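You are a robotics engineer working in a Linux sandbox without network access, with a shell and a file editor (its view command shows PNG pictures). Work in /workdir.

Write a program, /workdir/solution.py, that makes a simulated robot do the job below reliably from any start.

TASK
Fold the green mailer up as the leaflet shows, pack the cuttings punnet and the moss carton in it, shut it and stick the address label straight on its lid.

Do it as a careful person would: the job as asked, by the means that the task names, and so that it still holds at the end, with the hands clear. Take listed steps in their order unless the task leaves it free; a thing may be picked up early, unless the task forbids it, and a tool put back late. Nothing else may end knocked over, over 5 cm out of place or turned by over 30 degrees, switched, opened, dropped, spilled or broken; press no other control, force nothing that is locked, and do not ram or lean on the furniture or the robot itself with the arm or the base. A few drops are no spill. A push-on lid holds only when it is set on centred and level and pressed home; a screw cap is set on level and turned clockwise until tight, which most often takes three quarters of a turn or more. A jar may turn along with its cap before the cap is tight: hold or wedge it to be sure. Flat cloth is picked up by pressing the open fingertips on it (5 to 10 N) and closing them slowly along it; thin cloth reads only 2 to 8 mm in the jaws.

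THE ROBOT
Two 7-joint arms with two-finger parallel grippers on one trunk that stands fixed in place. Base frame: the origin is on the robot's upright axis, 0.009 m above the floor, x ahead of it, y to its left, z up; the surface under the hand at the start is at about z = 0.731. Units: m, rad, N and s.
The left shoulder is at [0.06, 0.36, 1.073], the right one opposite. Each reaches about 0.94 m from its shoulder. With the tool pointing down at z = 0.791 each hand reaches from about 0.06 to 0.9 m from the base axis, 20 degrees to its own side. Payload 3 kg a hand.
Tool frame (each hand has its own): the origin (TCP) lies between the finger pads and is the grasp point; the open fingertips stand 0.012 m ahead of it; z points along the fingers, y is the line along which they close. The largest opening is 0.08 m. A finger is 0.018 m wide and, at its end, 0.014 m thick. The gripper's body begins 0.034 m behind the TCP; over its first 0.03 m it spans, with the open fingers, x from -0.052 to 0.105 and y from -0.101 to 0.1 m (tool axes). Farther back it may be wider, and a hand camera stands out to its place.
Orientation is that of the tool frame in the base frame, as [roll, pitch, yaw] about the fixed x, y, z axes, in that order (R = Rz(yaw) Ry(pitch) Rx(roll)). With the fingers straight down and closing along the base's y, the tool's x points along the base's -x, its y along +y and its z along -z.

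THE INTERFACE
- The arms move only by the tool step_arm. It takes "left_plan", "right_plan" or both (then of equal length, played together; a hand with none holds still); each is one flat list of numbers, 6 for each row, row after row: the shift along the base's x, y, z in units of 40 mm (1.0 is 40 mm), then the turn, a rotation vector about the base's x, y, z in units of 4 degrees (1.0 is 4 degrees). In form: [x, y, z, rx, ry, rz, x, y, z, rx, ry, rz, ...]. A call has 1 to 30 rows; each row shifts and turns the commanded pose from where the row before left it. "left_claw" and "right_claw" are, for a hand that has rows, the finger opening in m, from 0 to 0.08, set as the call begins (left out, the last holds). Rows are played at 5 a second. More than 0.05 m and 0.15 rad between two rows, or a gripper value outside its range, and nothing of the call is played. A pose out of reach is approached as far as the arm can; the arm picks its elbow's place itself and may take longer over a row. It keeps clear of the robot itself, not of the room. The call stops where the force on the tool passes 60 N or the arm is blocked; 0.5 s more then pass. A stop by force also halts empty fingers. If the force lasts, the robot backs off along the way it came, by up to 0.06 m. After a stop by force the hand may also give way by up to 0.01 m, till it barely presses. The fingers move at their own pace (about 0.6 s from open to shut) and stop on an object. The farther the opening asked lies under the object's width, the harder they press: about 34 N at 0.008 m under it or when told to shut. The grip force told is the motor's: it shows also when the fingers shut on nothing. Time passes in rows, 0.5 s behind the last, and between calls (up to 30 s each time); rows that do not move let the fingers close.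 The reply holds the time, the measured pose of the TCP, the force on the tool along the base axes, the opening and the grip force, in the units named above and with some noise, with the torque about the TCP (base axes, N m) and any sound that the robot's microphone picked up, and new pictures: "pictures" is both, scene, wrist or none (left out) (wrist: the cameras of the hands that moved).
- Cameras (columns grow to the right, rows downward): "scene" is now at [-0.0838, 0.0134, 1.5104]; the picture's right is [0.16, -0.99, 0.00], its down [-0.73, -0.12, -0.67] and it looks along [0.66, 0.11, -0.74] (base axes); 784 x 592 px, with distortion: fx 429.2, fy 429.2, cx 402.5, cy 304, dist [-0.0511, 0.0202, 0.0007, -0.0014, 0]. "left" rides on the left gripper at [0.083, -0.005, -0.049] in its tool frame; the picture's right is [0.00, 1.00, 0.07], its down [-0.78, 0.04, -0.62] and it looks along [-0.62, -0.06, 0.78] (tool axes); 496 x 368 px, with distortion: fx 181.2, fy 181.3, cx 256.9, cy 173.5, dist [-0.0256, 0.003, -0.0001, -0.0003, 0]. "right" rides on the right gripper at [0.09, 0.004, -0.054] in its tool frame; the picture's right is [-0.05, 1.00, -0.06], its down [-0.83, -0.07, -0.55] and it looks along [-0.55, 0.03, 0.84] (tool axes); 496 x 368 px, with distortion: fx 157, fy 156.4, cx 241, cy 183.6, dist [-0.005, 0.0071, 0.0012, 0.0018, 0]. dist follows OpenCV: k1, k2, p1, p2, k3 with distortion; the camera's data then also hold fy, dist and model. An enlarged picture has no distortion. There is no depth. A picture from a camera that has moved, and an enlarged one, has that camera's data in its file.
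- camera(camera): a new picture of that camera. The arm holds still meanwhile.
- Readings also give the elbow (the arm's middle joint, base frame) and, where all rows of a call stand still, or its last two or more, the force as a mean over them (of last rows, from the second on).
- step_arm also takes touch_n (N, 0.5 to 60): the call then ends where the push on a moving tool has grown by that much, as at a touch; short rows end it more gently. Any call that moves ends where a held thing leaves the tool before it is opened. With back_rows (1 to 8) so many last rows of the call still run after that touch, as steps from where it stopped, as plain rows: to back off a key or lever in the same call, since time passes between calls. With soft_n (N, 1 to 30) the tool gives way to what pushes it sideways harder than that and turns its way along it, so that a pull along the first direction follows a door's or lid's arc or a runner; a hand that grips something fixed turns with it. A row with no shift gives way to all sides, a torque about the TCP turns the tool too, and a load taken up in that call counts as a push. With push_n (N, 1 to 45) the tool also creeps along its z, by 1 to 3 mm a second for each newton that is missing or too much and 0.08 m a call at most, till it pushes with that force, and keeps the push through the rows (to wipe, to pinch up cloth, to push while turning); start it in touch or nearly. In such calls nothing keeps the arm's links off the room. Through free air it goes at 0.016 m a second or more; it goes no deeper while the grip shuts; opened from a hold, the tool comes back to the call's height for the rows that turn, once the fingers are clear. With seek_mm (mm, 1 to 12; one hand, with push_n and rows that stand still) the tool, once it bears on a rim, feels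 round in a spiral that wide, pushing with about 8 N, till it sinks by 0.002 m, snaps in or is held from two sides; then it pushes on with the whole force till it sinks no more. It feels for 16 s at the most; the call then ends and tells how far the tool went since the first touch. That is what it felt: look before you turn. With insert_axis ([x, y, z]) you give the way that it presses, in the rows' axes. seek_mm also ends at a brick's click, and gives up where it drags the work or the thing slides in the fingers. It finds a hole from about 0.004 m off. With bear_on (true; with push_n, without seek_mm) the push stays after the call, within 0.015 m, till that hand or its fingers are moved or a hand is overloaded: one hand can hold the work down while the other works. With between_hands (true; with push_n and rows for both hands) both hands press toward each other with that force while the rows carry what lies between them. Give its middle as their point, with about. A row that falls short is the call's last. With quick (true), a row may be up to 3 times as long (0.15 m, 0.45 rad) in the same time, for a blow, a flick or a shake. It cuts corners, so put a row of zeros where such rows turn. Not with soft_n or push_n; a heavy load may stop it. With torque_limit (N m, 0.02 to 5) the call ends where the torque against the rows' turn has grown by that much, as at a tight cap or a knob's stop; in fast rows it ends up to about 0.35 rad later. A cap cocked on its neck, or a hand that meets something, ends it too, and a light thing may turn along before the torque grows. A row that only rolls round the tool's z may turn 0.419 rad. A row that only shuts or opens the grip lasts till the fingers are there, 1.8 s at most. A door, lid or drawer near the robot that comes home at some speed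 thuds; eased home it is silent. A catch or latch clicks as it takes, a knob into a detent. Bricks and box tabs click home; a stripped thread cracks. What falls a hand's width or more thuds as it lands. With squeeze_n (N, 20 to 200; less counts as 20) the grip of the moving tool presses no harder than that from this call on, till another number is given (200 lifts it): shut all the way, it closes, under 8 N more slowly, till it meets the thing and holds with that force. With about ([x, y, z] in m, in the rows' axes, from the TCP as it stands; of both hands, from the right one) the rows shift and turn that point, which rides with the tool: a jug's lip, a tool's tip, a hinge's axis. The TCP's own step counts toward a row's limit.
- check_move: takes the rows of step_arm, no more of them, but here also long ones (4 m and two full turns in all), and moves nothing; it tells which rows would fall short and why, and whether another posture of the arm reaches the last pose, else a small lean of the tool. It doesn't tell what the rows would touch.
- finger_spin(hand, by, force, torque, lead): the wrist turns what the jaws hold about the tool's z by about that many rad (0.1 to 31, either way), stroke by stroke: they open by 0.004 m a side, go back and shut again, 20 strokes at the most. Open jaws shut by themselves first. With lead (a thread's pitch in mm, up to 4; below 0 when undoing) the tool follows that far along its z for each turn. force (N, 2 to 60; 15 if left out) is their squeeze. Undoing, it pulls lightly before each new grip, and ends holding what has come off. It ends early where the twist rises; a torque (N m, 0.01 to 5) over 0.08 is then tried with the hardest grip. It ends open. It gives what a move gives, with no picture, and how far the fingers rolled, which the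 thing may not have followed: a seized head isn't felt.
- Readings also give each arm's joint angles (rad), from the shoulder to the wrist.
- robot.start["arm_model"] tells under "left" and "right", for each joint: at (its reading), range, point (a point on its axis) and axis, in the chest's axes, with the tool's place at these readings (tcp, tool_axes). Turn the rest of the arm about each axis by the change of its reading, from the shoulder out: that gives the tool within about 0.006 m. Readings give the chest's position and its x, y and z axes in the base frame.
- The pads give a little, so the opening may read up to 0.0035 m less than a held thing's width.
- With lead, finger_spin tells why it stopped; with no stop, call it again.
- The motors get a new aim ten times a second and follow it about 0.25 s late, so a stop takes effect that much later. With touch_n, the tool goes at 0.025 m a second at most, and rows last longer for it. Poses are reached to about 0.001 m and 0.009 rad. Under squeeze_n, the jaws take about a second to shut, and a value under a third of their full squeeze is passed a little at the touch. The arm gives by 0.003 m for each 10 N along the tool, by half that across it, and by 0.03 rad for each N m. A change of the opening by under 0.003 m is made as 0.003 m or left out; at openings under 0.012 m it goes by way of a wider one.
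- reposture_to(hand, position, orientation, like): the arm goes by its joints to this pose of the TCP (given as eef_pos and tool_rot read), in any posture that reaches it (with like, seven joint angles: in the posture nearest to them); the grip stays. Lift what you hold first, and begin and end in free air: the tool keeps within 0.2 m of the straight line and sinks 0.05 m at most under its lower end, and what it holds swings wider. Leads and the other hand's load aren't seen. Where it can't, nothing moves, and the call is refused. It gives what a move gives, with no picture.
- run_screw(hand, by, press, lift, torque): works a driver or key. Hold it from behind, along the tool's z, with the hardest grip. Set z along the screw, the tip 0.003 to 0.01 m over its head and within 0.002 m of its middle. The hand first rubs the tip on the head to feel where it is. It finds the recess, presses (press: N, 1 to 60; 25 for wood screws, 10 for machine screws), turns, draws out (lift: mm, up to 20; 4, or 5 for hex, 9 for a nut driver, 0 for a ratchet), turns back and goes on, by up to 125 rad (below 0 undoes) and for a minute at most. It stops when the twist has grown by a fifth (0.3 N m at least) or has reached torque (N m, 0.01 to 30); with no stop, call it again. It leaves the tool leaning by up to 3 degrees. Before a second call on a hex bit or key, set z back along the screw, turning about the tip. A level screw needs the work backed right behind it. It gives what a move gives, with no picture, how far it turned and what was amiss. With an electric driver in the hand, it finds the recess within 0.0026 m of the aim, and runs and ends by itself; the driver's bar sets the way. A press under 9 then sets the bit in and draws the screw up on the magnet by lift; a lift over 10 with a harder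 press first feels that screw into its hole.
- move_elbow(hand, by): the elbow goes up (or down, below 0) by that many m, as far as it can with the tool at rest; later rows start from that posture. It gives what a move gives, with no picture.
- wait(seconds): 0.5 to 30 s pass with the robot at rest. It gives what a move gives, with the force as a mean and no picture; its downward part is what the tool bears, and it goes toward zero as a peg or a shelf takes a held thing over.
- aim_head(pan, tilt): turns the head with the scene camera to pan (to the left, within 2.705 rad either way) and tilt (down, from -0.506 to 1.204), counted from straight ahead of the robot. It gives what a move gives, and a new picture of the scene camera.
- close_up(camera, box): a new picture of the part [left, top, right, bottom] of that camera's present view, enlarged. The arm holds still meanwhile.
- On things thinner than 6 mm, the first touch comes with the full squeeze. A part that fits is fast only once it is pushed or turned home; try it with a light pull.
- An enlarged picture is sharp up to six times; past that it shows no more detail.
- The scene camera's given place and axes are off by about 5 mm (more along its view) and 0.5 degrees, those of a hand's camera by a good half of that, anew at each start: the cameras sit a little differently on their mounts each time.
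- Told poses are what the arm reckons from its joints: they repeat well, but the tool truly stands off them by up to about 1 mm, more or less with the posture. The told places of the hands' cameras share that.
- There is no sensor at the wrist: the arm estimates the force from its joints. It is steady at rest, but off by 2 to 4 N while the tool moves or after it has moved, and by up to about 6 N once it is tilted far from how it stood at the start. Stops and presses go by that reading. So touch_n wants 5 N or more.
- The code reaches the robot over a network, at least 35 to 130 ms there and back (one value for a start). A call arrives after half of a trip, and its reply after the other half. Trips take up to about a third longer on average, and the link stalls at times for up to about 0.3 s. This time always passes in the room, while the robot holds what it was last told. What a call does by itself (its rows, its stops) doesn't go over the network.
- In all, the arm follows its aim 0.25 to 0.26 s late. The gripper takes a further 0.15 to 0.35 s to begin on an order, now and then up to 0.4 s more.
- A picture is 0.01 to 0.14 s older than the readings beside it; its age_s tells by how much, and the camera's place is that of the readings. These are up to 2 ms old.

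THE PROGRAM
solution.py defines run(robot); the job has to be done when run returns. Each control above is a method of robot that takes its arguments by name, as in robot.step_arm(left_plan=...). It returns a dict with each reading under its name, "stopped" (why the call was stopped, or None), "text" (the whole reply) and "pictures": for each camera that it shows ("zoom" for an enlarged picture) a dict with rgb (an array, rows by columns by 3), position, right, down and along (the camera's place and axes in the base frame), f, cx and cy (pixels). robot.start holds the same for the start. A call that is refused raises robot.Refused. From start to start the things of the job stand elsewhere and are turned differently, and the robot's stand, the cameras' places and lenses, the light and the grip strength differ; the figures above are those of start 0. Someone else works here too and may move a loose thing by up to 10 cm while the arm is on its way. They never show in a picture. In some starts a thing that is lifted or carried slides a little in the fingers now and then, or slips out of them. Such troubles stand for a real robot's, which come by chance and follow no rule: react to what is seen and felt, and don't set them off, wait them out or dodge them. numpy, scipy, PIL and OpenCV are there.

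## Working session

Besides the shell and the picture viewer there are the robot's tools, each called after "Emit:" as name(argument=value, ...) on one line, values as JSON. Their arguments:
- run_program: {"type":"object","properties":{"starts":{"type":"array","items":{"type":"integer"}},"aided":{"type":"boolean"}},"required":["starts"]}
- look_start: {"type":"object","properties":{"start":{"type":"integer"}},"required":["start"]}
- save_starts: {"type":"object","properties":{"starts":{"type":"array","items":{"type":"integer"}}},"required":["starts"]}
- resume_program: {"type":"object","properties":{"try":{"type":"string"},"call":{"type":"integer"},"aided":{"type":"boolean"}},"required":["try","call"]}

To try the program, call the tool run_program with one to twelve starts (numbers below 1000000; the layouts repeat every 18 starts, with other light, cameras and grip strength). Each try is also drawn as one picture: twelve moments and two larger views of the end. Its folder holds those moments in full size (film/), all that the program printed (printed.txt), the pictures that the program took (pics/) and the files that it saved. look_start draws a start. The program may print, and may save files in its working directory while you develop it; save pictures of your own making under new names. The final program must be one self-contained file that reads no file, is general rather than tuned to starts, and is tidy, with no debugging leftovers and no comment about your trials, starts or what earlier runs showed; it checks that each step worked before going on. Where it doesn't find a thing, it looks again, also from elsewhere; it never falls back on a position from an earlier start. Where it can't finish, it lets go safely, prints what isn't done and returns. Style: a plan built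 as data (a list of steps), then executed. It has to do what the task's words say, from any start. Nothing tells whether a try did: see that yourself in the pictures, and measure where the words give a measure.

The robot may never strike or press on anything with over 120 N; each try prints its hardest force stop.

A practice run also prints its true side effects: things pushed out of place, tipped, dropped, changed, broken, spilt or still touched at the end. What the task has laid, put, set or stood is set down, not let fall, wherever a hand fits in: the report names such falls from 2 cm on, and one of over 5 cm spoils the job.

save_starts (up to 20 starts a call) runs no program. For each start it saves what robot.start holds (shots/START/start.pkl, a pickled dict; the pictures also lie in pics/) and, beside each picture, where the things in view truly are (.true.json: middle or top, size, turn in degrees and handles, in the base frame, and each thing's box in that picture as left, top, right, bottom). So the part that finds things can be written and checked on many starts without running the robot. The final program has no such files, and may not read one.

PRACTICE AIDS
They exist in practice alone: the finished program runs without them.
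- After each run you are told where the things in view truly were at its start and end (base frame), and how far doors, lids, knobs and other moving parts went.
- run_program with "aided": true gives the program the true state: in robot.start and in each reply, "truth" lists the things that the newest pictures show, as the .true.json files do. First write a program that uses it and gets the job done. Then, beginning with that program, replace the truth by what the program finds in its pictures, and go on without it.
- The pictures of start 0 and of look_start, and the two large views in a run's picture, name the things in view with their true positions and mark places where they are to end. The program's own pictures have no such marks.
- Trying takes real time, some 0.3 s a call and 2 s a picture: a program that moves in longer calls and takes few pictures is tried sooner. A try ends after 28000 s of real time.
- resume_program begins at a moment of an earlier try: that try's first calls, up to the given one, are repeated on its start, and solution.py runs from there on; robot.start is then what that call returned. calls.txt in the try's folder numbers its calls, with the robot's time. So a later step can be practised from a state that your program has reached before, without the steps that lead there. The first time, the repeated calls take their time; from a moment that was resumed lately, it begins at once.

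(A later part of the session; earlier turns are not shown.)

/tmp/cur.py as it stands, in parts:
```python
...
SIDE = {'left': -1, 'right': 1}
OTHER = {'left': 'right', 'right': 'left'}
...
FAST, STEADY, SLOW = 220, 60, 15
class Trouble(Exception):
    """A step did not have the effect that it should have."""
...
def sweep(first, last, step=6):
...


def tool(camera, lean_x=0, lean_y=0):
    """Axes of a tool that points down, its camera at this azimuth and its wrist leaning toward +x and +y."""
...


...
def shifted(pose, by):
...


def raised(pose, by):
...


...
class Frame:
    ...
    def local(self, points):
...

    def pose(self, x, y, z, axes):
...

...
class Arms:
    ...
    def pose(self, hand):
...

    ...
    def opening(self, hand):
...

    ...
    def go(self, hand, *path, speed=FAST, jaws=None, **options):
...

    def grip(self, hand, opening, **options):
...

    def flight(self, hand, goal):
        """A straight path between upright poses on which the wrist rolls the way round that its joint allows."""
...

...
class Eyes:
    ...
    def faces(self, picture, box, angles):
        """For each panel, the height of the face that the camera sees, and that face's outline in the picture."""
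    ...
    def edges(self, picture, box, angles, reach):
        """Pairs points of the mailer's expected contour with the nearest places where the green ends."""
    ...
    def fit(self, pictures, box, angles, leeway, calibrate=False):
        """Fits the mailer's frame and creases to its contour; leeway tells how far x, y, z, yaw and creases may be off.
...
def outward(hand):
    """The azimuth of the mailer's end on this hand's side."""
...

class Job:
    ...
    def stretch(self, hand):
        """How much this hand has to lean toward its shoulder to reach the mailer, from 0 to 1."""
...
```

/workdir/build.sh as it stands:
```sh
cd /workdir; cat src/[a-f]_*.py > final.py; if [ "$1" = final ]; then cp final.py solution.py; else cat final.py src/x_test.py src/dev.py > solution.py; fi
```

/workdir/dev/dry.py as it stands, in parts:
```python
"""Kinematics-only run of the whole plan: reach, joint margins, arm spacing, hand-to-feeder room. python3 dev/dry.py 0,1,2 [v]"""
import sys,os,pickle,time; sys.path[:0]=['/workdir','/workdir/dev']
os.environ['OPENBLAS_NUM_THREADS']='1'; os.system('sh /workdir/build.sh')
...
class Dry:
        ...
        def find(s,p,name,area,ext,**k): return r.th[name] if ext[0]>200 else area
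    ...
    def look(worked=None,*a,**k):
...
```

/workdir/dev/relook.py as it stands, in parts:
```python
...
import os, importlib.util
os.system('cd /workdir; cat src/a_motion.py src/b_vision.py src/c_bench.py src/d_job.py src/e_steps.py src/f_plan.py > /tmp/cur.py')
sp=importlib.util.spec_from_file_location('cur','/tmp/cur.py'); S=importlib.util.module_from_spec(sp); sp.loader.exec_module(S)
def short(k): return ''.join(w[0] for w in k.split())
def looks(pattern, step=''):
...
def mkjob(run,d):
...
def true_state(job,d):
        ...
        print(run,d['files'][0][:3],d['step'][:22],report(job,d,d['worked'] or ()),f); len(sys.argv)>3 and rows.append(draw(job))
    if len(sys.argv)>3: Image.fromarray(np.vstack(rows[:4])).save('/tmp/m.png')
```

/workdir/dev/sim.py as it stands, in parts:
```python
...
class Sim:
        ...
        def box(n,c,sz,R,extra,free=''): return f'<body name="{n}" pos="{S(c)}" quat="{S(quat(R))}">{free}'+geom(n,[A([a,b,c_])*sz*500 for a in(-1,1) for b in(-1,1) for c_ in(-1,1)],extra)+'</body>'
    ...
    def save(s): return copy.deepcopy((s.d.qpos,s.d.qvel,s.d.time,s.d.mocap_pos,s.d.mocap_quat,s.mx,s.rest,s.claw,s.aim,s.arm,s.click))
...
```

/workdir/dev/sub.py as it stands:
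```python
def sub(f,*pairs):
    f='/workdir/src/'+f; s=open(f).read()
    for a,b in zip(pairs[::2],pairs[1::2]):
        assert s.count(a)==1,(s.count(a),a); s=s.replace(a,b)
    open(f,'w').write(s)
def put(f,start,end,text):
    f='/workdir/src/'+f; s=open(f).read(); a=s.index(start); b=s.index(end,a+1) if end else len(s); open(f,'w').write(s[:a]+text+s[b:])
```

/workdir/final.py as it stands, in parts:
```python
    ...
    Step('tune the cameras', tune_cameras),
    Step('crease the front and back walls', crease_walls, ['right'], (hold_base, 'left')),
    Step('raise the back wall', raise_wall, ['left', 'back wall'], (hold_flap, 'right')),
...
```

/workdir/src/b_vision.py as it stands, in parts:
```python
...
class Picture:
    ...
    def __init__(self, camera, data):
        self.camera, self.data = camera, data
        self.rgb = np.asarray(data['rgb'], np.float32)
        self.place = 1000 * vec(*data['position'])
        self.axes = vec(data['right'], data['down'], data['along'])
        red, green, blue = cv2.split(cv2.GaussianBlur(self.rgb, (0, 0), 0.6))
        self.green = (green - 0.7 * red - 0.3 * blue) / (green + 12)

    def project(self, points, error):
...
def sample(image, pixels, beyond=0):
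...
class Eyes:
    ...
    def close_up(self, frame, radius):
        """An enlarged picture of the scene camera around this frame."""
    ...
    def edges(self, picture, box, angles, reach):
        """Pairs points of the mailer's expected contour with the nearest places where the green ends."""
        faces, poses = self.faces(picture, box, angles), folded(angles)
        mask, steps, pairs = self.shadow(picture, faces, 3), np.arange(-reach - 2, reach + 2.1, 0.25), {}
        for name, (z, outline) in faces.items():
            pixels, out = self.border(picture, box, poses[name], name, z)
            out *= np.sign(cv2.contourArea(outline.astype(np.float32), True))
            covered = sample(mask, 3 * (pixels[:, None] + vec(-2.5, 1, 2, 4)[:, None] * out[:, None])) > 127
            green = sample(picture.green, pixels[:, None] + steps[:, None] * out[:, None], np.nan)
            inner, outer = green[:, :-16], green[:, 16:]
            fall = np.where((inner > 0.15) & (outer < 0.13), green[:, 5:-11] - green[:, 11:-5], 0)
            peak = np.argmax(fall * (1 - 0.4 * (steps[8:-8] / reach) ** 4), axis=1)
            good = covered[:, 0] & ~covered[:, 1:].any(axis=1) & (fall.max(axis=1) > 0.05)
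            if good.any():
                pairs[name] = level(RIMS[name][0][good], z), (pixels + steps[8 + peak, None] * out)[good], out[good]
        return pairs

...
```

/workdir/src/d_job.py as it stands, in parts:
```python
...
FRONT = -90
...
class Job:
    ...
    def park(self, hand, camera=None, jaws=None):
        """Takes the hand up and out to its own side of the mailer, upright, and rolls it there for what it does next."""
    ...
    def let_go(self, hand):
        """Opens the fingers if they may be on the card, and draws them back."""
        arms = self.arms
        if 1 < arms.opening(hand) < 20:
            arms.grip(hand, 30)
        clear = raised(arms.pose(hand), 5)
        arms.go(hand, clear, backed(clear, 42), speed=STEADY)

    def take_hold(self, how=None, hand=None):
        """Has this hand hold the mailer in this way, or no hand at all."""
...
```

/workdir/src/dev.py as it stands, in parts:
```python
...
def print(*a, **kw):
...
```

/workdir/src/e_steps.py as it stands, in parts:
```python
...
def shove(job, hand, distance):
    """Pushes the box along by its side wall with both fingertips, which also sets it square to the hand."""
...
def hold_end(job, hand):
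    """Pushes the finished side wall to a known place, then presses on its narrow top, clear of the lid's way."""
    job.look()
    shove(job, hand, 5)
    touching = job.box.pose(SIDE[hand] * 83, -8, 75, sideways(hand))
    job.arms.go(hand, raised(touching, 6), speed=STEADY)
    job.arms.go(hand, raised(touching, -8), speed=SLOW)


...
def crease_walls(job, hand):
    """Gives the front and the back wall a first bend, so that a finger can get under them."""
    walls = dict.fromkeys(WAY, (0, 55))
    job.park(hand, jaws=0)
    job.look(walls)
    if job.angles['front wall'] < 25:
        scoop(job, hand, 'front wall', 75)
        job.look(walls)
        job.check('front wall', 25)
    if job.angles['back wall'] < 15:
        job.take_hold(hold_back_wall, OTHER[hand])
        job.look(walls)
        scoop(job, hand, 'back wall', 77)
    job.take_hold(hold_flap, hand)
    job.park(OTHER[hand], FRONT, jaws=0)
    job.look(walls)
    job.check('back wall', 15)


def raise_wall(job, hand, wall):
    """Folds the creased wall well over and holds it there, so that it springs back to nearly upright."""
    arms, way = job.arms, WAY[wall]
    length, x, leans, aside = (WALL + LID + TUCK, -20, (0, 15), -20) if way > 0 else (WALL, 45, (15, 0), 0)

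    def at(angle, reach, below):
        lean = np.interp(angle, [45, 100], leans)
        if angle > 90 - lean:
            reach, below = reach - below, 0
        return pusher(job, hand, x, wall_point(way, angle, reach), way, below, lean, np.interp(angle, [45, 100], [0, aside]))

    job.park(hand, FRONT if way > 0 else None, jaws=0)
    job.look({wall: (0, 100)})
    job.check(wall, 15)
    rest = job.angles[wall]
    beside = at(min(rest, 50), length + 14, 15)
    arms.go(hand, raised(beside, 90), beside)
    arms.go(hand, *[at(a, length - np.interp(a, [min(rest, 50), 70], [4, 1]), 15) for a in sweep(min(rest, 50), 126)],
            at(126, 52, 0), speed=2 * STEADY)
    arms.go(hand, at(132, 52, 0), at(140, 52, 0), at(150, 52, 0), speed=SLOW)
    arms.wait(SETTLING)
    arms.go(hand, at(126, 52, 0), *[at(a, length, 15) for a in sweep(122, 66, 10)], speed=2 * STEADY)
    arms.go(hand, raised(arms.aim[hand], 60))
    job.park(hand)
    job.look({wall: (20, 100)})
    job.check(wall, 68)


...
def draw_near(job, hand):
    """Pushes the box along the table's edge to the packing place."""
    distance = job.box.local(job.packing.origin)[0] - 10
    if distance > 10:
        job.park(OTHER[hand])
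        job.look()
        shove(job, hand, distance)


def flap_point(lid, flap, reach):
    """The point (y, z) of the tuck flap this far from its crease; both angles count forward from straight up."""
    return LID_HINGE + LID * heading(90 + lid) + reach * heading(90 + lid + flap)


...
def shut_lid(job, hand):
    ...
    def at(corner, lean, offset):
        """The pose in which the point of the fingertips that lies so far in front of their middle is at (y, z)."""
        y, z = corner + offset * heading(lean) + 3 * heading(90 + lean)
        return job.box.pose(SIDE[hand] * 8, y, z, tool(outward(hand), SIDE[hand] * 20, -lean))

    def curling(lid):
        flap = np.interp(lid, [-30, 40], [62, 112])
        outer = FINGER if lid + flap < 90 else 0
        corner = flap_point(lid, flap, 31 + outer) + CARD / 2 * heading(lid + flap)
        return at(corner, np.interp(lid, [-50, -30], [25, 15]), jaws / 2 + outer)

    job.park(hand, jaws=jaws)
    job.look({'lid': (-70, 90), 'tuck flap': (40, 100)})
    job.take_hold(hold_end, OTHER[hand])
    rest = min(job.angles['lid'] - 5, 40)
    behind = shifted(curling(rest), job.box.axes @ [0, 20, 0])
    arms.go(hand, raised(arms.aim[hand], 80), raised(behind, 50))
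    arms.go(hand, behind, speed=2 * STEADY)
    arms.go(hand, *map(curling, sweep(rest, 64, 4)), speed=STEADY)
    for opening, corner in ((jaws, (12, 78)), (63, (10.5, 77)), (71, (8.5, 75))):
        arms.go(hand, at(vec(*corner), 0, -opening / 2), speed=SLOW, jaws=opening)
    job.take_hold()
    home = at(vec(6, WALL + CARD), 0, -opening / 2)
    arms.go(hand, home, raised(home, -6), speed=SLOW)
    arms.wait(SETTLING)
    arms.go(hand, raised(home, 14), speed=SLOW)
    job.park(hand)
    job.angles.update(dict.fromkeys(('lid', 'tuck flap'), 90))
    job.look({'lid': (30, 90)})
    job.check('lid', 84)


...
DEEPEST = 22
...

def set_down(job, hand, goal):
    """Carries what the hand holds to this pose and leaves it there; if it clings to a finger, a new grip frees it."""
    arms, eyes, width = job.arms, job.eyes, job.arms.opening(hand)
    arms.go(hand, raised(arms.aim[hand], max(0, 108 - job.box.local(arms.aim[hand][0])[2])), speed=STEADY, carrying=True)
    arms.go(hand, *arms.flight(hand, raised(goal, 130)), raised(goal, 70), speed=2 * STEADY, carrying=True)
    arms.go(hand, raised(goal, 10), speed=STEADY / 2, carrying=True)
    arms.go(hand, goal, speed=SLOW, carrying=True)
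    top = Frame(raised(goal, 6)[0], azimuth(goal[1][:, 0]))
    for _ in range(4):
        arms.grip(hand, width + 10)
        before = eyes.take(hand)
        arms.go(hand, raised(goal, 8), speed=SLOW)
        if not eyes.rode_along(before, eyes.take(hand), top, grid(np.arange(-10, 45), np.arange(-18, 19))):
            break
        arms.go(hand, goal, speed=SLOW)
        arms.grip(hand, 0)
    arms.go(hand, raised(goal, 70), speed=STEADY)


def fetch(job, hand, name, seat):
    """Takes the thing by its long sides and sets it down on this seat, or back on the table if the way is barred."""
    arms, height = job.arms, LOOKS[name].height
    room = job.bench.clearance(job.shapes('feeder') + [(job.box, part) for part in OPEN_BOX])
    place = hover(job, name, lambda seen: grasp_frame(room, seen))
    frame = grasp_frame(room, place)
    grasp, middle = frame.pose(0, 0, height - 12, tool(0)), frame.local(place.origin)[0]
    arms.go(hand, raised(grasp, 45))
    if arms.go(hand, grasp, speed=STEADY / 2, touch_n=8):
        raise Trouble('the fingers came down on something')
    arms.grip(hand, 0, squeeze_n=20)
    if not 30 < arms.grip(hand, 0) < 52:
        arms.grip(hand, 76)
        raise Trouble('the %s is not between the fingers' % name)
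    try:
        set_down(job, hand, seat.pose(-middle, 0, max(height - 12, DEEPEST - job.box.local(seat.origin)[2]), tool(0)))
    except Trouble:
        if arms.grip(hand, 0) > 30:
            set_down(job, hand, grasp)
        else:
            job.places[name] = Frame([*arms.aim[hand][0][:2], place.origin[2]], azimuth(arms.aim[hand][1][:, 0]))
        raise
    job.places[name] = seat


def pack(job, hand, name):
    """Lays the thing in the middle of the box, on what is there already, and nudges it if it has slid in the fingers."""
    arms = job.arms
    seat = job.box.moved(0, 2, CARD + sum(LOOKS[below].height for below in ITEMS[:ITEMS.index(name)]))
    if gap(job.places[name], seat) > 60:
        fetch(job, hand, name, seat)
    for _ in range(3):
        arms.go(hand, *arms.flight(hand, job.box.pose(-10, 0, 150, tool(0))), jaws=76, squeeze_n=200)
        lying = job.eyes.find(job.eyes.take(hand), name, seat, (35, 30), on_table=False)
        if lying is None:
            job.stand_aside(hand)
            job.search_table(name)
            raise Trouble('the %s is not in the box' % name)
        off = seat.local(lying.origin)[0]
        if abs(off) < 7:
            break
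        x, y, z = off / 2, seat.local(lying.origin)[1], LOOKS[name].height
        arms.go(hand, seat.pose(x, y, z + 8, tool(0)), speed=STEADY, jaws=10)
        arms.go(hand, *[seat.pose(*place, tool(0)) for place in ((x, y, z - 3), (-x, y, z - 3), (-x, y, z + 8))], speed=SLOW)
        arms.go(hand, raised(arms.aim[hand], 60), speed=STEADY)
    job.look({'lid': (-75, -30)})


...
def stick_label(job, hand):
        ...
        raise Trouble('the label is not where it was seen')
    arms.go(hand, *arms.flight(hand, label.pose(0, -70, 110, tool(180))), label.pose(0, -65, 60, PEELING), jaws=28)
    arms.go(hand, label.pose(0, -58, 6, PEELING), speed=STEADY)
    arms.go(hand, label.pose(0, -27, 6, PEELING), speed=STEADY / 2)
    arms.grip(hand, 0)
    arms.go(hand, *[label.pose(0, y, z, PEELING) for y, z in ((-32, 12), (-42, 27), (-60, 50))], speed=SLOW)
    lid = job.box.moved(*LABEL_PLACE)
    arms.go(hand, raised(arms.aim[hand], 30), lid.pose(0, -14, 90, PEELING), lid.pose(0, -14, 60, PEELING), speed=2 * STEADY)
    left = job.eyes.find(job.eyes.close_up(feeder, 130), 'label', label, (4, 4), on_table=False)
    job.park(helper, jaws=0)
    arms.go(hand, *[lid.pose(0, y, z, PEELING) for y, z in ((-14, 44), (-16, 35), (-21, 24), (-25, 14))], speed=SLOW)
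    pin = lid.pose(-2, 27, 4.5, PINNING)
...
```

```bash
cd /workdir; cat > /tmp/t.py <<'E'
import sys; sys.path.insert(0,'/workdir/dev')
from relook import *
for run,d in looks('046_start4'):
    if d['files'][0][:3] in ('119',):
        job=mkjob(run,d); P=list(job.pics.values()); b,a=true_state(job,d)
        for nm,lw in (('all',{c:1.5+abs(x)/30 for c,x in job.angles.items()}),('lid',{'lid':3,'tuck flap':4,'left lid wing':4,'right lid wing':4})):
          for sel in ((0,1,2),(0,1),(0,),(1,)):
            f,an,ag=job.eyes.fit([P[i] for i in sel],job.box,job.angles,{'frame':(6,6,.01,3),**lw}); print(nm,sel,f.local(b.origin).round(1),round(ag,2),{short(k):round(v-a[k]) for k,v in an.items() if abs(v-a[k])>3})
        out=[]
        for p in P[:2]:
            im=cv2.resize(cv2.applyColorMap(np.clip(p.green*600+60,0,255).astype(np.uint8),cv2.COLORMAP_BONE),None,fx=4,fy=4); pr=job.eyes.edges(p,b,a,6); pts=np.vstack([v[1] for v in pr.values()])*4+1.5
            for z,o in job.eyes.faces(p,b,a).values(): cv2.polylines(im,[np.round(o*4+1.5).astype(np.int32)],True,(255,0,255),1)
            for q in pts: cv2.circle(im,tuple(q.round().astype(int)),2,(255,255,0),-1)
            lo=np.clip(pts.min(0)-40,0,None).astype(int); hi=(pts.max(0)+40).astype(int); out.append(cv2.resize(im[lo[1]:hi[1],lo[0]:hi[0]],(600,560)))
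Image.fromarray(np.hstack(out)).save('/tmp/m.png')
E
python3 /tmp/t.py
```

```text
all (0, 1, 2) [ 0.4 -8.8  0. ] 0.69 {'bw': 6, 'l': -6, 'lbe': -4, 'liw': 6, 'rfe': -4}
all (0, 1) [ 0.4 -8.8  0. ] 0.69 {'bw': 6, 'l': -6, 'lbe': -4, 'liw': 6, 'rfe': -4}
all (0,) [ 1.  -2.2  0. ] 0.84 {'lbe': -3, 'lwt': -4, 'liw': 6, 'rfe': -4}
all (1,) [-0.1 -8.4  0. ] 0.7 {'fw': -4, 'bw': 6, 'l': -4, 'lbe': -4, 'low': 9, 'lwt': -5, 'liw': 6, 'llw': -4}
lid (0, 1, 2) [ 0.7 -7.8  0. ] 0.65 {'lbe': -3, 'lwt': -5, 'liw': 6, 'rfe': -3}
lid (0, 1) [ 0.7 -7.8  0. ] 0.65 {'lbe': -3, 'lwt': -5, 'liw': 6, 'rfe': -3}
lid (0,) [ 1.1 -2.3  0. ] 0.84 {'lbe': -3, 'lwt': -5, 'liw': 6, 'rfe': -3}
lid (1,) [-0.2 -9.3  0. ] 0.61 {'l': 7, 'lbe': -3, 'lwt': -5, 'liw': 6, 'rfe': -3}
```

View /tmp/m.png

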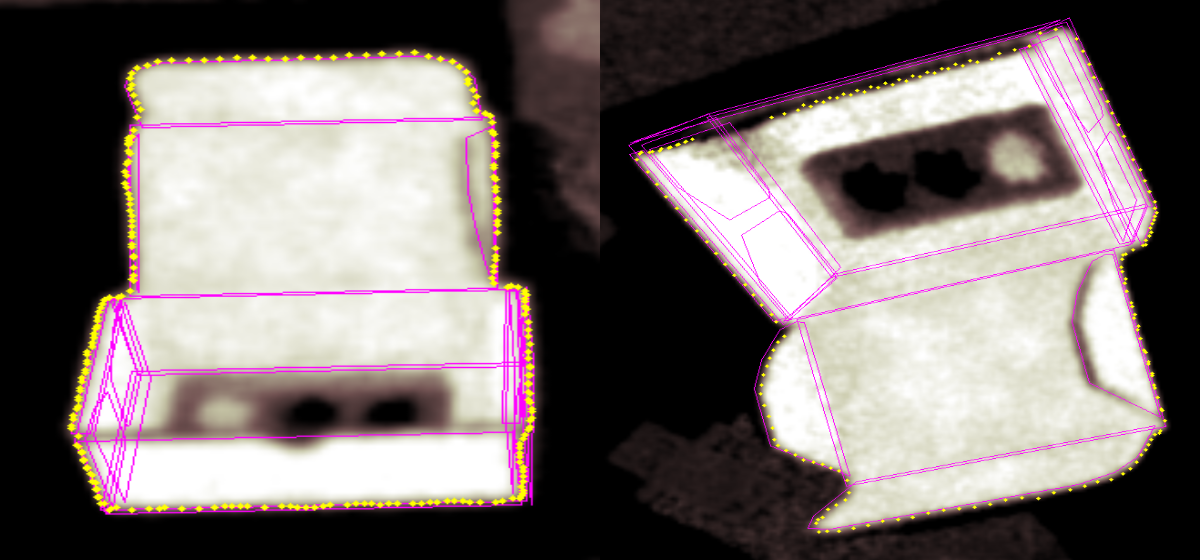

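```bash
cd /workdir/dev; cp ../src/b_vision.py /tmp/b0.py; python3 - <<'E'
from sub import *
sub('b_vision.py',"        self.green = (green - 0.7 * red - 0.3 * blue) / (green + 12)\n","        self.surplus = green - 0.7 * red - 0.3 * blue\n        self.green = self.surplus / (green + 12)\n",
'''            green = sample(picture.green, pixels[:, None] + steps[:, None] * out[:, None], np.nan)
            inner, outer = green[:, :-16], green[:, 16:]
            fall = np.where((inner > 0.15) & (outer < 0.13), green[:, 5:-11] - green[:, 11:-5], 0)
''','''            lines = pixels[:, None] + steps[:, None] * out[:, None]
            green, surplus = sample(picture.green, lines, np.nan), sample(picture.surplus, lines)
            ends = (green[:, :-16] > 0.15) & (green[:, 16:] < 0.13)
            fall = np.where(ends, surplus[:, 7:-9] - surplus[:, 13:-3], 0)
''',"steps[8:-8] / reach","steps[10:-6] / reach","steps[8 + peak, None]","steps[10 + peak, None]","np.arange(-reach - 2, reach + 2.1, 0.25)","np.arange(-reach - 2.5, reach + 1.6, 0.25)","(fall.max(axis=1) > 0.05)","(fall.max(axis=1) > 3)")
E
cd ..; python3 dev/lookstat.py '046*'
```

```text
4 8 88 mean [ 0.2 -0.4 -0. ] sd [0.6 0.8 0.4] max [2.6 5.1 0.8]
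9 12 36 mean [ 0.2 -0.4  0.1] sd [1.  0.7 0.3] max [2.4 1.9 0.7]
13 15 42 mean [ 0.6 -0.5  0. ] sd [0.8 0.9 0.4] max [2.  2.8 0.9]
16 19 37 mean [ 1.2 -1.5  0.1] sd [0.6 1.4 0.3] max [2.3 8.2 0.8]
20 20 20 mean [ 0.9 -0.6  0.1] sd [0.7 0.4 0.3] max [2.1 1.4 0.6]
21 23 5 mean [-0.3 -0.8 -0. ] sd [0.5 0.8 0.4] max [1.1 2.  0.6]
[('start4', '119', 19, [0.6, -8.2, -0.2]), ('start5', '011', 4, [1.4, -5.1, -0.7]), ('start3', '114', 19, [1.7, -3.6, 0.2]), ('start4', '126', 19, [2.3, -3.0, -0.2]), ('start4', '093', 15, [1.9, -2.8, 0.2])]
```

```bash
cd /workdir/dev; cp /tmp/b0.py ../src/b_vision.py; python3 - <<'E'
from sub import *
sub('e_steps.py','''clear of the lid's way."""
    job.look()
''','''clear of the lid's way."""
    job.park(OTHER[hand])
    job.park(hand)
    job.look()
''','''    job.take_hold(hold_flap, hand)
    job.park(OTHER[hand], FRONT, jaws=0)
''','''    job.take_hold()
    job.park(OTHER[hand], FRONT, jaws=0)
    job.take_hold(hold_flap, hand)
''','''def set_down(job, hand, goal):
    """Carries what the hand holds to this pose and leaves it there; if it clings to a finger, a new grip frees it."""
''','''def set_down(job, hand, goal, by_way_of):
    """Carries what the hand holds to this pose and leaves it there; if it clings to a finger, a new grip frees it."""
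''','''*arms.flight(hand, raised(goal, 130)), raised(goal, 70), speed''','''*arms.flight(hand, by_way_of), raised(goal, 130), raised(goal, 70), speed''',
'''        set_down(job, hand, seat.pose(-middle, 0, max(height - 12, DEEPEST - job.box.local(seat.origin)[2]), tool(0)))
''','''        goal = seat.pose(-middle, 0, max(height - 12, DEEPEST - job.box.local(seat.origin)[2]), tool(0))
        set_down(job, hand, goal, job.box.pose(160, -10, 150, tool(0)))
''',"set_down(job, hand, grasp)","set_down(job, hand, grasp, raised(grasp, 140))",
"job.box.pose(-10, 0, 150, tool(0))), jaws=76","job.box.pose(-10, -10, 150, tool(0))), jaws=76",
'''    job.look({'lid': (-75, -30)})
''','''    job.park(hand)
    job.look({'lid': (-75, -30)})
''','''    left = job.eyes.find(job.eyes.close_up(feeder, 130), 'label', label, (4, 4), on_table=False)
''','''    if job.eyes.find(job.eyes.close_up(feeder, 130), 'label', label, (4, 4), on_table=False):
        raise Trouble('the label is still on its feeder')
''','''    job.park(hand, jaws=jaws)
    job.look({'lid': (-70, 90), 'tuck flap': (40, 100)})
    job.take_hold(hold_end, OTHER[hand])
''','''    job.park(OTHER[hand])
    job.park(hand, jaws=jaws)
    job.look({'lid': (-70, 90), 'tuck flap': (40, 100)})
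    job.take_hold(hold_end, OTHER[hand])
''')
sub('d_job.py','''        if 1 < arms.opening(hand) < 20:
            arms.grip(hand, 30)
''','''        if 1 < arms.opening(hand) and (arms.opening(hand) < 20 or arms.readings[hand + '_grasp_force'] > 5):
            arms.grip(hand, min(arms.opening(hand) + 25, 80))
''')
E
cd ..; cat dev/dry.py | sed -n 40,120p | cut -c1-260
```

```text
                s.trunk=min(s.trunk,p[:,0].min())
            cl,cr=(s.arm[h].caps() for h in HANDS)
            pl,pr=(A([np.linspace(v[0],v[1],7) for v in c.values()]) for c in(cl,cr)); rr=A([v[2] for v in cl.values()])
            D=np.linalg.norm(pl[:,None,:,None]-pr[None,:,None],axis=-1).min((2,3))-rr[:,None]-rr; ia,ib=np.unravel_index(D.argmin(),D.shape)
            s.near=min(s.near,(round(float(D.min()),3),list(cl)[ia]+'/'+list(cl)[ib]))
            D=np.linalg.norm(pl[:2,None,:,None]-pl[None,5:,None],axis=-1).min((2,3))-rr[:2,None]-rr[5:]; ia,ib=np.unravel_index(D.argmin(),D.shape)
            s.near=min(s.near,(round(float(D.min()),3),'own '+list(cl)[ia]+'/'+list(cl)[ib+5]))
        if os.environ.get('TR','@') in s.step:
            for h in rows:
                B=s.job.box; print('   ',h[0],B.local(1000*s.aim[h][0]).round().astype(int),(B.axes.T@-s.aim[h][1][:,2]).round(1),'cam%.0f'%azimuth(s.aim[h][1][:,0]),s.arm[h].q.round(1),s.marg[h],s.near if s.near[0]<.03 else '',s.fd if s.fd[0]<15 else '')
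            s.reset()
        return s.reply('touch' if touch_n==6 else None)
    def wait(s,seconds): s.t+=seconds; return s.reply()
    def reposture_to(s,hand,position,orientation,like):
        a=s.arm[hand]; s.rep.append(hand[0]); a.q=np.clip(like,*a.rg.T); a.ik(*s.aim[hand],n=60); return s.reply()
REST={'front wall':[0,39,39,39,39,83],'back wall':[0,0,0,24,24,85]}
def one(n):
    r=Dry(n); job=r.job=Job(r); out=[]; rest={k:list(v) for k,v in REST.items()}
    class E:
        errors={}
        take=close_up=lambda *a,**k:None
        table=lambda *a:r.tb
        def find(s,p,name,area,ext,**k): return r.th[name] if ext[0]>200 else area
        def fit(s,p,box,ang,lee,calibrate=False): return box,ang,1
    job.eyes=E(); job.search=lambda name,*a:r.th[name]
    def look(worked=None,*a,**k):
        for c in worked or {}:
            job.angles[c]=(rest[c] or [90]).pop(0) if c in rest else 95 if 'ear' in c or 'wing' in c else job.angles[c]
    job.look=look
    def init(s,*a): s.frame,s.clutter=r.tb,r.clutter
    Bench.__init__=init; sl=slide
    def logged(job,hand,frames,*a):
        out.append('    slide %s %s'%(hand,' > '.join('%.0f,%.0f,%.0f'%(*r.tb.local(f.origin)[:2],f.yaw) for f in (frames[0],frames[len(frames)//2],frames[-1])))); sl(job,hand,frames,*a)
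    S.slide=logged
    if hasattr(S,'DRY'): S.DRY(job)
    for st in PLAN:
        r.step=st.name; r.reset(); t0=time.time()
        try: job.take_hold(*st.hold); st.action(job,*st.arguments)
        except Trouble as e: out.append('  TROUBLE %s %s'%(st.name,e)); break
        w=[f'{h[0]}{v}' for h,v in r.marg.items() if v[0]<.06]+[f'near{r.near}']*(r.near[0]<.012)+[f'feeder{r.fd}']*(r.fd[0]<12)+[f'wall{r.wall}']*(r.wall[0]<15)+['rep'+''.join(r.rep)]*bool(r.rep)+['x%.0f'%r.trunk]*int(r.trunk<170)+['%.0fs cpu'%(time.time()-t0
        if w: out.append('  %s: %s'%(st.name,' '.join(w).replace("'",'').replace(', ',',')))
    return '%d station %.0f,%.0f,%.0f (%.0f) pack +%.0f (%.0f) %.0fs %d calls\n'%(n,*r.tb.local(job.station.origin)[:2],job.station.yaw-r.tb.yaw,gap(job.station,RIGHT_SHOULDER),gap(job.station,job.packing),gap(job.packing,RIGHT_SHOULDER),r.t,r.calls)+'\n'.join
if __name__=='__main__':
    for o in Pool(2,maxtasksperchild=1).imap(one,eval('[%s]'%sys.argv[1]) if sys.argv[1]!='all' else range(18)): print(o.rstrip())
```

```bash
cd /workdir/dev; python3 - <<'E'
from sub import *
s=open('dry.py').read().replace("def find(s,p,name,area,ext,**k): return r.th[name] if ext[0]>200 else area","rode_along=lambda *a:False\n        def find(s,p,name,area,ext,**k): return r.th[name] if ext[0]>200 else None if ext[0]==4 else area"); open('dry.py','w').write(s)
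sub('e_steps.py','''    arms.go(hand, raised(arms.aim[hand], 80), raised(behind, 50))
''','''    arms.go(hand, raised(arms.aim[hand], 80), shifted(behind, job.box.axes @ [90, 0, 30]))
''')
E
cd ..; grep -n "text" dev/dry.py | cut -c1-250; python3 dev/dry.py all 2>&1 | cut -c1-220
```

```text
23:        r={'stopped':stopped,'text':'click','time_s':s.t}; s.calls+=1
multiprocessing.pool.RemoteTraceback: 
"""
Traceback (most recent call last):
  File "/workdir/dev/dry.py", line 78, in one
    try: job.take_hold(*st.hold); st.action(job,*st.arguments)
                                  ~~~~~~~~~^^^^^^^^^^^^^^^^^^^
  File "/workdir/final.py", line 1026, in crease_walls
    job.take_hold(hold_back_wall, OTHER[hand])
    ~~~~~~~~~~~~~^^^^^^^^^^^^^^^^^^^^^^^^^^^^^
  File "/workdir/final.py", line 659, in take_hold
    self.let_go(holder)
    ~~~~~~~~~~~^^^^^^^^
  File "/workdir/final.py", line 650, in let_go
    if 1 < arms.opening(hand) and (arms.opening(hand) < 20 or arms.readings[hand + '_grasp_force'] > 5):
                                                              ~~~~~~~~~~~~~^^^^^^^^^^^^^^^^^^^^^^^
KeyError: 'left_grasp_force'
"""

The above exception was the direct cause of the following exception:

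Traceback (most recent call last):
  File "/workdir/dev/dry.py", line 84, in <module>
    for o in Pool(2,maxtasksperchild=1).imap(one,eval('[%s]'%sys.argv[1]) if sys.argv[1]!='all' else range(18)): print(o.rstrip())
             ~~~~~~~~~~~~~~~~~~~~~~~~~~~~~~~^^^^^^^^^^^^^^^^^^^^^^^^^^^^^^^^^^^^^^^^^^^^^^^^^^^^^^^^^^^^^^^^^^^
KeyError: 'left_grasp_force'
```

```bash
cd /workdir; sed -i "s/r={'stopped':stopped,'text':'click','time_s':s.t}/r={'stopped':stopped,'text':'click','time_s':s.t,'left_grasp_force':0,'right_grasp_force':0}/" dev/dry.py; grep -c grasp_force dev/sim.py; python3 dev/dry.py all 2>&1 | grep -v "slide" | cut -c1-160 | sed 's/ the / /; s/ and back walls//' | tr -d '\n' | sed 's/\([0-9]* station\)/\n\1/g; s/  */ /g'
```

```text
1

0 station 270,76,0 (753) pack +100 (690) 807s 379 calls tune cameras: repl
1 station 220,76,0 (667) pack +0 (667) 797s 376 calls crease front: near(0.01,side-/body) stick label on: x
1422 station 250,72,0 (850) pack +150 (732) 813s 386 calls
3 station 255,76,0 (715) pack +30 (688) 798s 377 calls stick label on: x
1414 station 280,64,-2 (867) pack +140 (765) 813s 390 calls make room at carton: feeder(4,block) fold right wing: l(-0.49,7) draw box near: l(-0.343,2) fold tuck flap: l(-0.923,7) repl shut lid: l(-0.603,7) r(-0.353,2) near(-0.097,fore/side+) set box clear: l(-0.821,2) repl stick label on: r(-0.546,2) near(-0.076,body/w6) reprr
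5 station 250,64,0 (757) pack +85 (687) 817s 384 calls make room at punnet: feeder(7,block) 13s cpu bring mailer to the edge: repr tune cameras: repl shut lid: l(-0.497,2) near(-0.077,elbow/side+) set box clear: l(-0.819,2) repl stick label on: x
1506 station 240,80,-6 (745) pack +75 (688) 813s 386 calls make room at punnet: feeder(9,block) fold right ears in: feeder(11,wrist) stick label on: x
1497 station 250,76,0 (770) pack +95 (690) 782s 370 calls crease front: near(-0.0,side-/body)
8 station 240,76,0 (815) pack +155 (689) 820s 388 calls tune cameras: repl stick label on: x
1589 station 180,80,-2 (651) pack +0 (651) 823s 390 calls tune cameras: repl crease front: x136 raise front wall: x162 pack punnet: feeder(11,body) stick label on: l(-0.053,6) repl x
11710 station 255,96,-8 (735) pack +60 (687) 814s 387 calls crease front: x169 roll left wall in: near(0.003,side-/side+) fold left wing: repl stick label on: x
14711 station 245,76,0 (737) pack +55 (687) 786s 370 calls stick label on: x
15112 station 175,72,0 (723) pack +40 (686) 800s 381 calls bring mailer to the edge: feeder(6,body) tune cameras: repl crease front: x133 raise front wall: x159 fold right wing: l(-0.646,7) draw box near: l(-0.348,2) fold tuck flap: l(-0.917,7) repl pack punnet: feeder(6,body) shut lid: l(-0.914,7) repl set box clear: l(-0.91,7) repl stick label on: x
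14713 station 250,76,0 (690) pack +5 (686) 778s 365 calls stick label on: x
15314 station 245,100,-10 (807) pack +140 (688) 828s 396 calls make room at carton: feeder(9,block) crease front: x153 stick label on: x
16115 station 185,96,-10 (766) pack +85 (688) 798s 376 calls crease front: x123 raise front wall: x148 fold right ears in: feeder(9,wrist) stick label on: x
12416 station 230,76,0 (673) pack +0 (673) 800s 375 calls make room at punnet: feeder(8,cam) crease front: near(0.007,side-/body) stick label on: near(0.008,wrist/body)
17 station 220,76,0 (665) pack +0 (665) 794s 377 calls make room at punnet: feeder(5,body) fold right wing: l(-0.497,2) draw box near: l(-0.496,2) fold tuck flap: l(-0.836,2) repl pack punnet: wall(4,body) shut lid: l(-0.5,2) near(-0.082,fore/side+) set box clear: l(-0.83,2) repl stick label on: x149
```

```bash
cd /workdir/dev; python3 - <<'E'
from sub import *
sub('e_steps.py','''    job.park(OTHER[hand])
    job.park(hand)
    job.look()
    shove(job, hand, 5)
''','''    job.park(OTHER[hand])
    job.park(hand, FRONT - SIDE[hand] * 30)
    job.look({'lid': (-70, 90), 'tuck flap': (0, 100)})
    shove(job, hand, 5)
''','''    job.park(OTHER[hand])
    job.park(hand, jaws=jaws)
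    job.look({'lid': (-70, 90), 'tuck flap': (40, 100)})
    job.take_hold(hold_end, OTHER[hand])
''','''    job.take_hold(hold_end, OTHER[hand])
''',"shifted(behind, job.box.axes @ [90, 0, 30]))","shifted(behind, job.box.axes @ [90, 0, 30]), jaws=jaws)",
'''        job.park(OTHER[hand])
        job.look()
        shove''','''        job.park(OTHER[hand])
        job.park(hand, FRONT - SIDE[hand] * 30)
        job.look()
        shove''')
E
cd ..; cat > dev/dryall.sh <<'E'
python3 /workdir/dev/dry.py ${1:-all} 2>&1 | grep -v "slide" | sed 's/ x1[0-9][0-9]//; s/ rep[lr]*//; s/^\([0-9]*\) station.*/L\1/' | grep -v ':$' | sed 's/ the / /; s/ and back walls//' | cut -c1-140 | tr '\n' ' ' | sed 's/  */ /g'; echo
E
sh dev/dryall.sh
```

```text
L0 L1 crease front: near(0.01,side-/body) L2 L3 L4 make room at carton: feeder(4,block) shut lid: r(-0.353,2) stick label on: r(-0.546,2) near(-0.076,body/w6) L5 make room at punnet: feeder(7,block) 12s cpu L6 make room at punnet: feeder(9,block) fold right ears in: feeder(11,wrist) L7 crease front: near(-0.0,side-/body) L8 L9 pack punnet: feeder(11,body) L10 roll left wall in: near(0.003,side-/side+) L11 L12 bring mailer to the edge: feeder(6,body) pack punnet: feeder(6,body) L13 L14 make room at carton: feeder(9,block) L15 fold right ears in: feeder(9,wrist) L16 make room at punnet: feeder(8,cam) crease front: near(0.007,side-/body) stick label on: near(0.008,wrist/body) L17 make room at punnet: feeder(5,body) pack punnet: wall(4,body) 
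```

```bash
cd /workdir; TR="shut the" python3 dev/dry.py 4 2>&1 | grep "^    [lr] " | cut -c1-170 | sed 's/  */ /g' | sed -n 8,22p;  TR="stick the" python3 dev/dry.py 4 2>&1 | grep "^    r " | cut -c1-190 | sed 's/  */ /g'; sed -n 26,33p dev/dry.py | cut -c1-250
```

```text
 l [-109 -8 83] [-1. 0. 0.2] cam-79 [-0.5 0.5 0. 2.4 1.3 1.4 0.2] (0.674, 4) 
 l [-95 -8 83] [-1. 0. 0.2] cam-79 [-0.5 0.5 0. 2.4 1.3 1.4 0.2] (0.663, 4) 
 l [-95 -8 69] [-1. 0. 0.2] cam-79 [-0.5 0.6 0. 2.4 1.3 1.4 0.2] (0.667, 4) 
 r [102 187 220] [ 0.3 -0.4 0.9] cam-70 [ 0.7 0.9 0.1 1.2 0.1 0.5 -1.3] (0.823, 2) 
 r [ 12 187 190] [ 0.3 -0.4 0.9] cam-70 [ 0.8 1.4 0. 0.4 0.1 0.8 -1.1] (-0.002, 4) 
 r [ 12 -13 117] [ 0.3 -0.2 0.9] cam-73 [ 0.9 1.7 -0. 0.1 0.1 2.3 -0.8] (-0.325, 2) 
 r [ 12 -17 98] [ 0.3 -0.2 0.9] cam-73 [ 0.9 1.7 -0. 0.1 0.1 2.2 -0.8] (-0.323, 2) 
 r [ 12 -16 92] [0.3 0. 0.9] cam-79 [ 0.9 1.7 0.1 0.1 0.2 2.1 -0.8] (-0.295, 2) 
 r [ 12 -21 91] [0.3 0. 0.9] cam-79 [ 0.9 1.7 0.1 0.1 0.2 2.1 -0.8] (-0.239, 2) 
 r [ 12 -27 89] [0.3 0. 0.9] cam-79 [ 0.9 1.7 0. 0.1 0.3 2.1 -0.7] (-0.244, 2) 
 l [-136 -8 83] [-1. 0. 0.2] cam-79 [-0.5 0.5 -0. 2.3 1.2 1.5 0.2] (0.676, 4) 
 r [ 12 -30 74] [0.3 0. 0.9] cam-79 [ 0.9 1.7 0. 0.1 0.3 2.1 -0.7] (-0.243, 2) 
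 r [ 12 -30 94] [0.3 0. 0.9] cam-79 [ 0.9 1.7 -0. 0.1 0.3 2.1 -0.7] (-0.242, 2) 
 r [250 -30 162] [-0. 0. 1.] cam-79 [ 0.6 1.7 -0.1 0.1 0.2 2.7 -0.9] (-0.353, 2) 
 r [250 0 162] [-0. 0. 1.] cam-79 [ 0.5 1.7 -0.1 0.1 0.2 2.7 -0.9] (-0.346, 2) 
 r [260 -10 272] [-0. 0. 1.] cam-79 [ 0.6 1.7 -0.1 0.1 0.3 2.8 -0.9] (-0.38, 2) 
 r [ 695 -156 382] [0. 0. 1.] cam180 [-0.4 1.7 -0.1 0.1 1.2 3.1 0.7] (-0.541, 2) 
 r [ 695 -156 382] [0. 0. 1.] cam180 [-0. 1.7 0. 0.1 -1. 3.1 -1. ] (-0.546, 2) 
 r [250 0 162] [-0. 0. 1.] cam-79 [ 1.1 1.7 0.4 0.1 -0.9 2.5 -1.7] (-0.544, 2) (-0.076, 'body/w6') 
 r [ 24 31 111] [0.4 0.4 0.9] cam-34 [ 0.7 1.5 0.2 0.3 0.3 1.5 -1.8] (-0.307, 2) (0.019, 'side+/side+') 
 r [24 31 86] [0.4 0.4 0.9] cam-34 [ 0.7 1.5 0.2 0.3 0.4 1.5 -1.8] (0.183, 4) (0.014, 'side+/side+') 
 r [24 31 75] [0.4 0.4 0.9] cam-34 [ 0.7 1.5 0.1 0.4 0.4 1.4 -1.9] (0.233, 4) (0.011, 'side+/side+') (13, 'cam')
 r [ 42 49 124] [0.4 0.4 0.9] cam-34 [ 0.7 1.3 0.2 0.5 0.3 1.5 -1.9] (0.285, 4) (14, 'cam')
 r [250 45 162] [-0. -0. 1.] cam-34 [ 0.8 0.6 -0.2 1.7 0.1 0.9 -2. ] (0.359, 4) 
 r [250 0 162] [-0. 0. 1.] cam-79 [ 0.9 0.5 -0.3 1.9 0.2 0.8 -1.2] (1.161, 2) 
 r [250 0 272] [-0. 0. 1.] cam-79 [ 0.9 0.3 -0.3 1.8 0.1 1. -1.2] (1.178, 4) 
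 r [ 695 -156 382] [0. 0. 1.] cam180 [ 0.5 -0.4 -0.6 2.3 -0.2 1.2 0. ] (0.717, 4) 
    def step_arm(s,left_plan=None,right_plan=None,left_claw=None,right_claw=None,touch_n=None,**kw):
        rows={h:A(p).reshape(-1,6) for h,p in zip(HANDS,(left_plan,right_plan)) if p is not None}
        for h,c in zip(HANDS,(left_claw,right_claw)):
            if c is not None: assert h in rows and 0<=c<=.08; s.claw[h]=c
        n=len(next(iter(rows.values()))); assert n<=30; s.t+=.6+n*.2
        for i in range(n):
            for h,r in rows.items():
                assert np.linalg.norm(r[i,:3])<=1.25 and np.linalg.norm(r[i,3:])<=2.14
```

```bash
cd /workdir/dev; python3 - <<'E'
from sub import *
sub('e_steps.py','''        return job.box.pose(SIDE[hand] * 8, y, z, tool(outward(hand), SIDE[hand] * 20, -lean))
''','''        far = job.stretch(hand) * np.interp(y, [70, 150], [0, 1])
        return job.box.pose(SIDE[hand] * (8 + 12 * far), y, z, tool(outward(hand), SIDE[hand] * (20 + 12 * far), -lean))
''',"job.box.axes @ [0, 20, 0])\n    arms.go(hand, raised(arms.aim[hand], 80)","job.box.axes @ [0, 12, 0])\n    arms.go(hand, raised(arms.aim[hand], 80)",
'''    arms.go(hand, *map(curling, sweep(rest, 64, 4)), speed=STEADY)
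''','''    arms.go(hand, *map(curling, sweep(rest, 30, 4)), speed=STEADY)
    if arms.go(hand, *map(curling, sweep(30, 64, 4)), speed=STEADY / 3, touch_n=25):
        raise Trouble('the lid is caught on something')
''',"rest = min(job.angles['lid'] - 5, 40)","rest = min(job.angles['lid'] - 5, 25)")
E
cd ..; TR="shut the" python3 dev/dry.py 4 2>&1 | grep "^    r " | cut -c1-170 | sed 's/  */ /g' | sed -n 2,7p; sh dev/dryall.sh 2,4; python3 dev/set.py fix=0 tries=3
```

```text
 r [250 0 162] [-0. 0. 1.] cam-79 [ 0.7 0.4 -0. 1.9 0. 0.8 -1.1] (1.112, 4) 
 r [116 180 219] [ 0.5 -0.4 0.8] cam-64 [ 0.5 0.9 0.2 1.3 0.4 0.4 -1.6] (0.872, 2) 
 r [ 26 180 189] [ 0.5 -0.4 0.8] cam-64 [ 0.7 1.1 0.2 0.9 0.3 0.5 -1.4] (0.626, 2) 
 r [ 12 3 150] [ 0.3 -0.2 0.9] cam-73 [ 0.9 0.7 -0. 1.7 0.3 0.4 -1.1] (0.684, 2) 
 r [ 12 -17 98] [ 0.3 -0.2 0.9] cam-73 [ 0.9 0.8 0. 1.7 0.3 0.3 -1.1] (0.827, 6) 
 r [ 12 -16 92] [0.3 0. 0.9] cam-79 [ 0.8 0.8 0.1 1.5 0.3 0.6 -1.1] (0.907, 2) 
L2 L4 make room at carton: feeder(4,block) 
```

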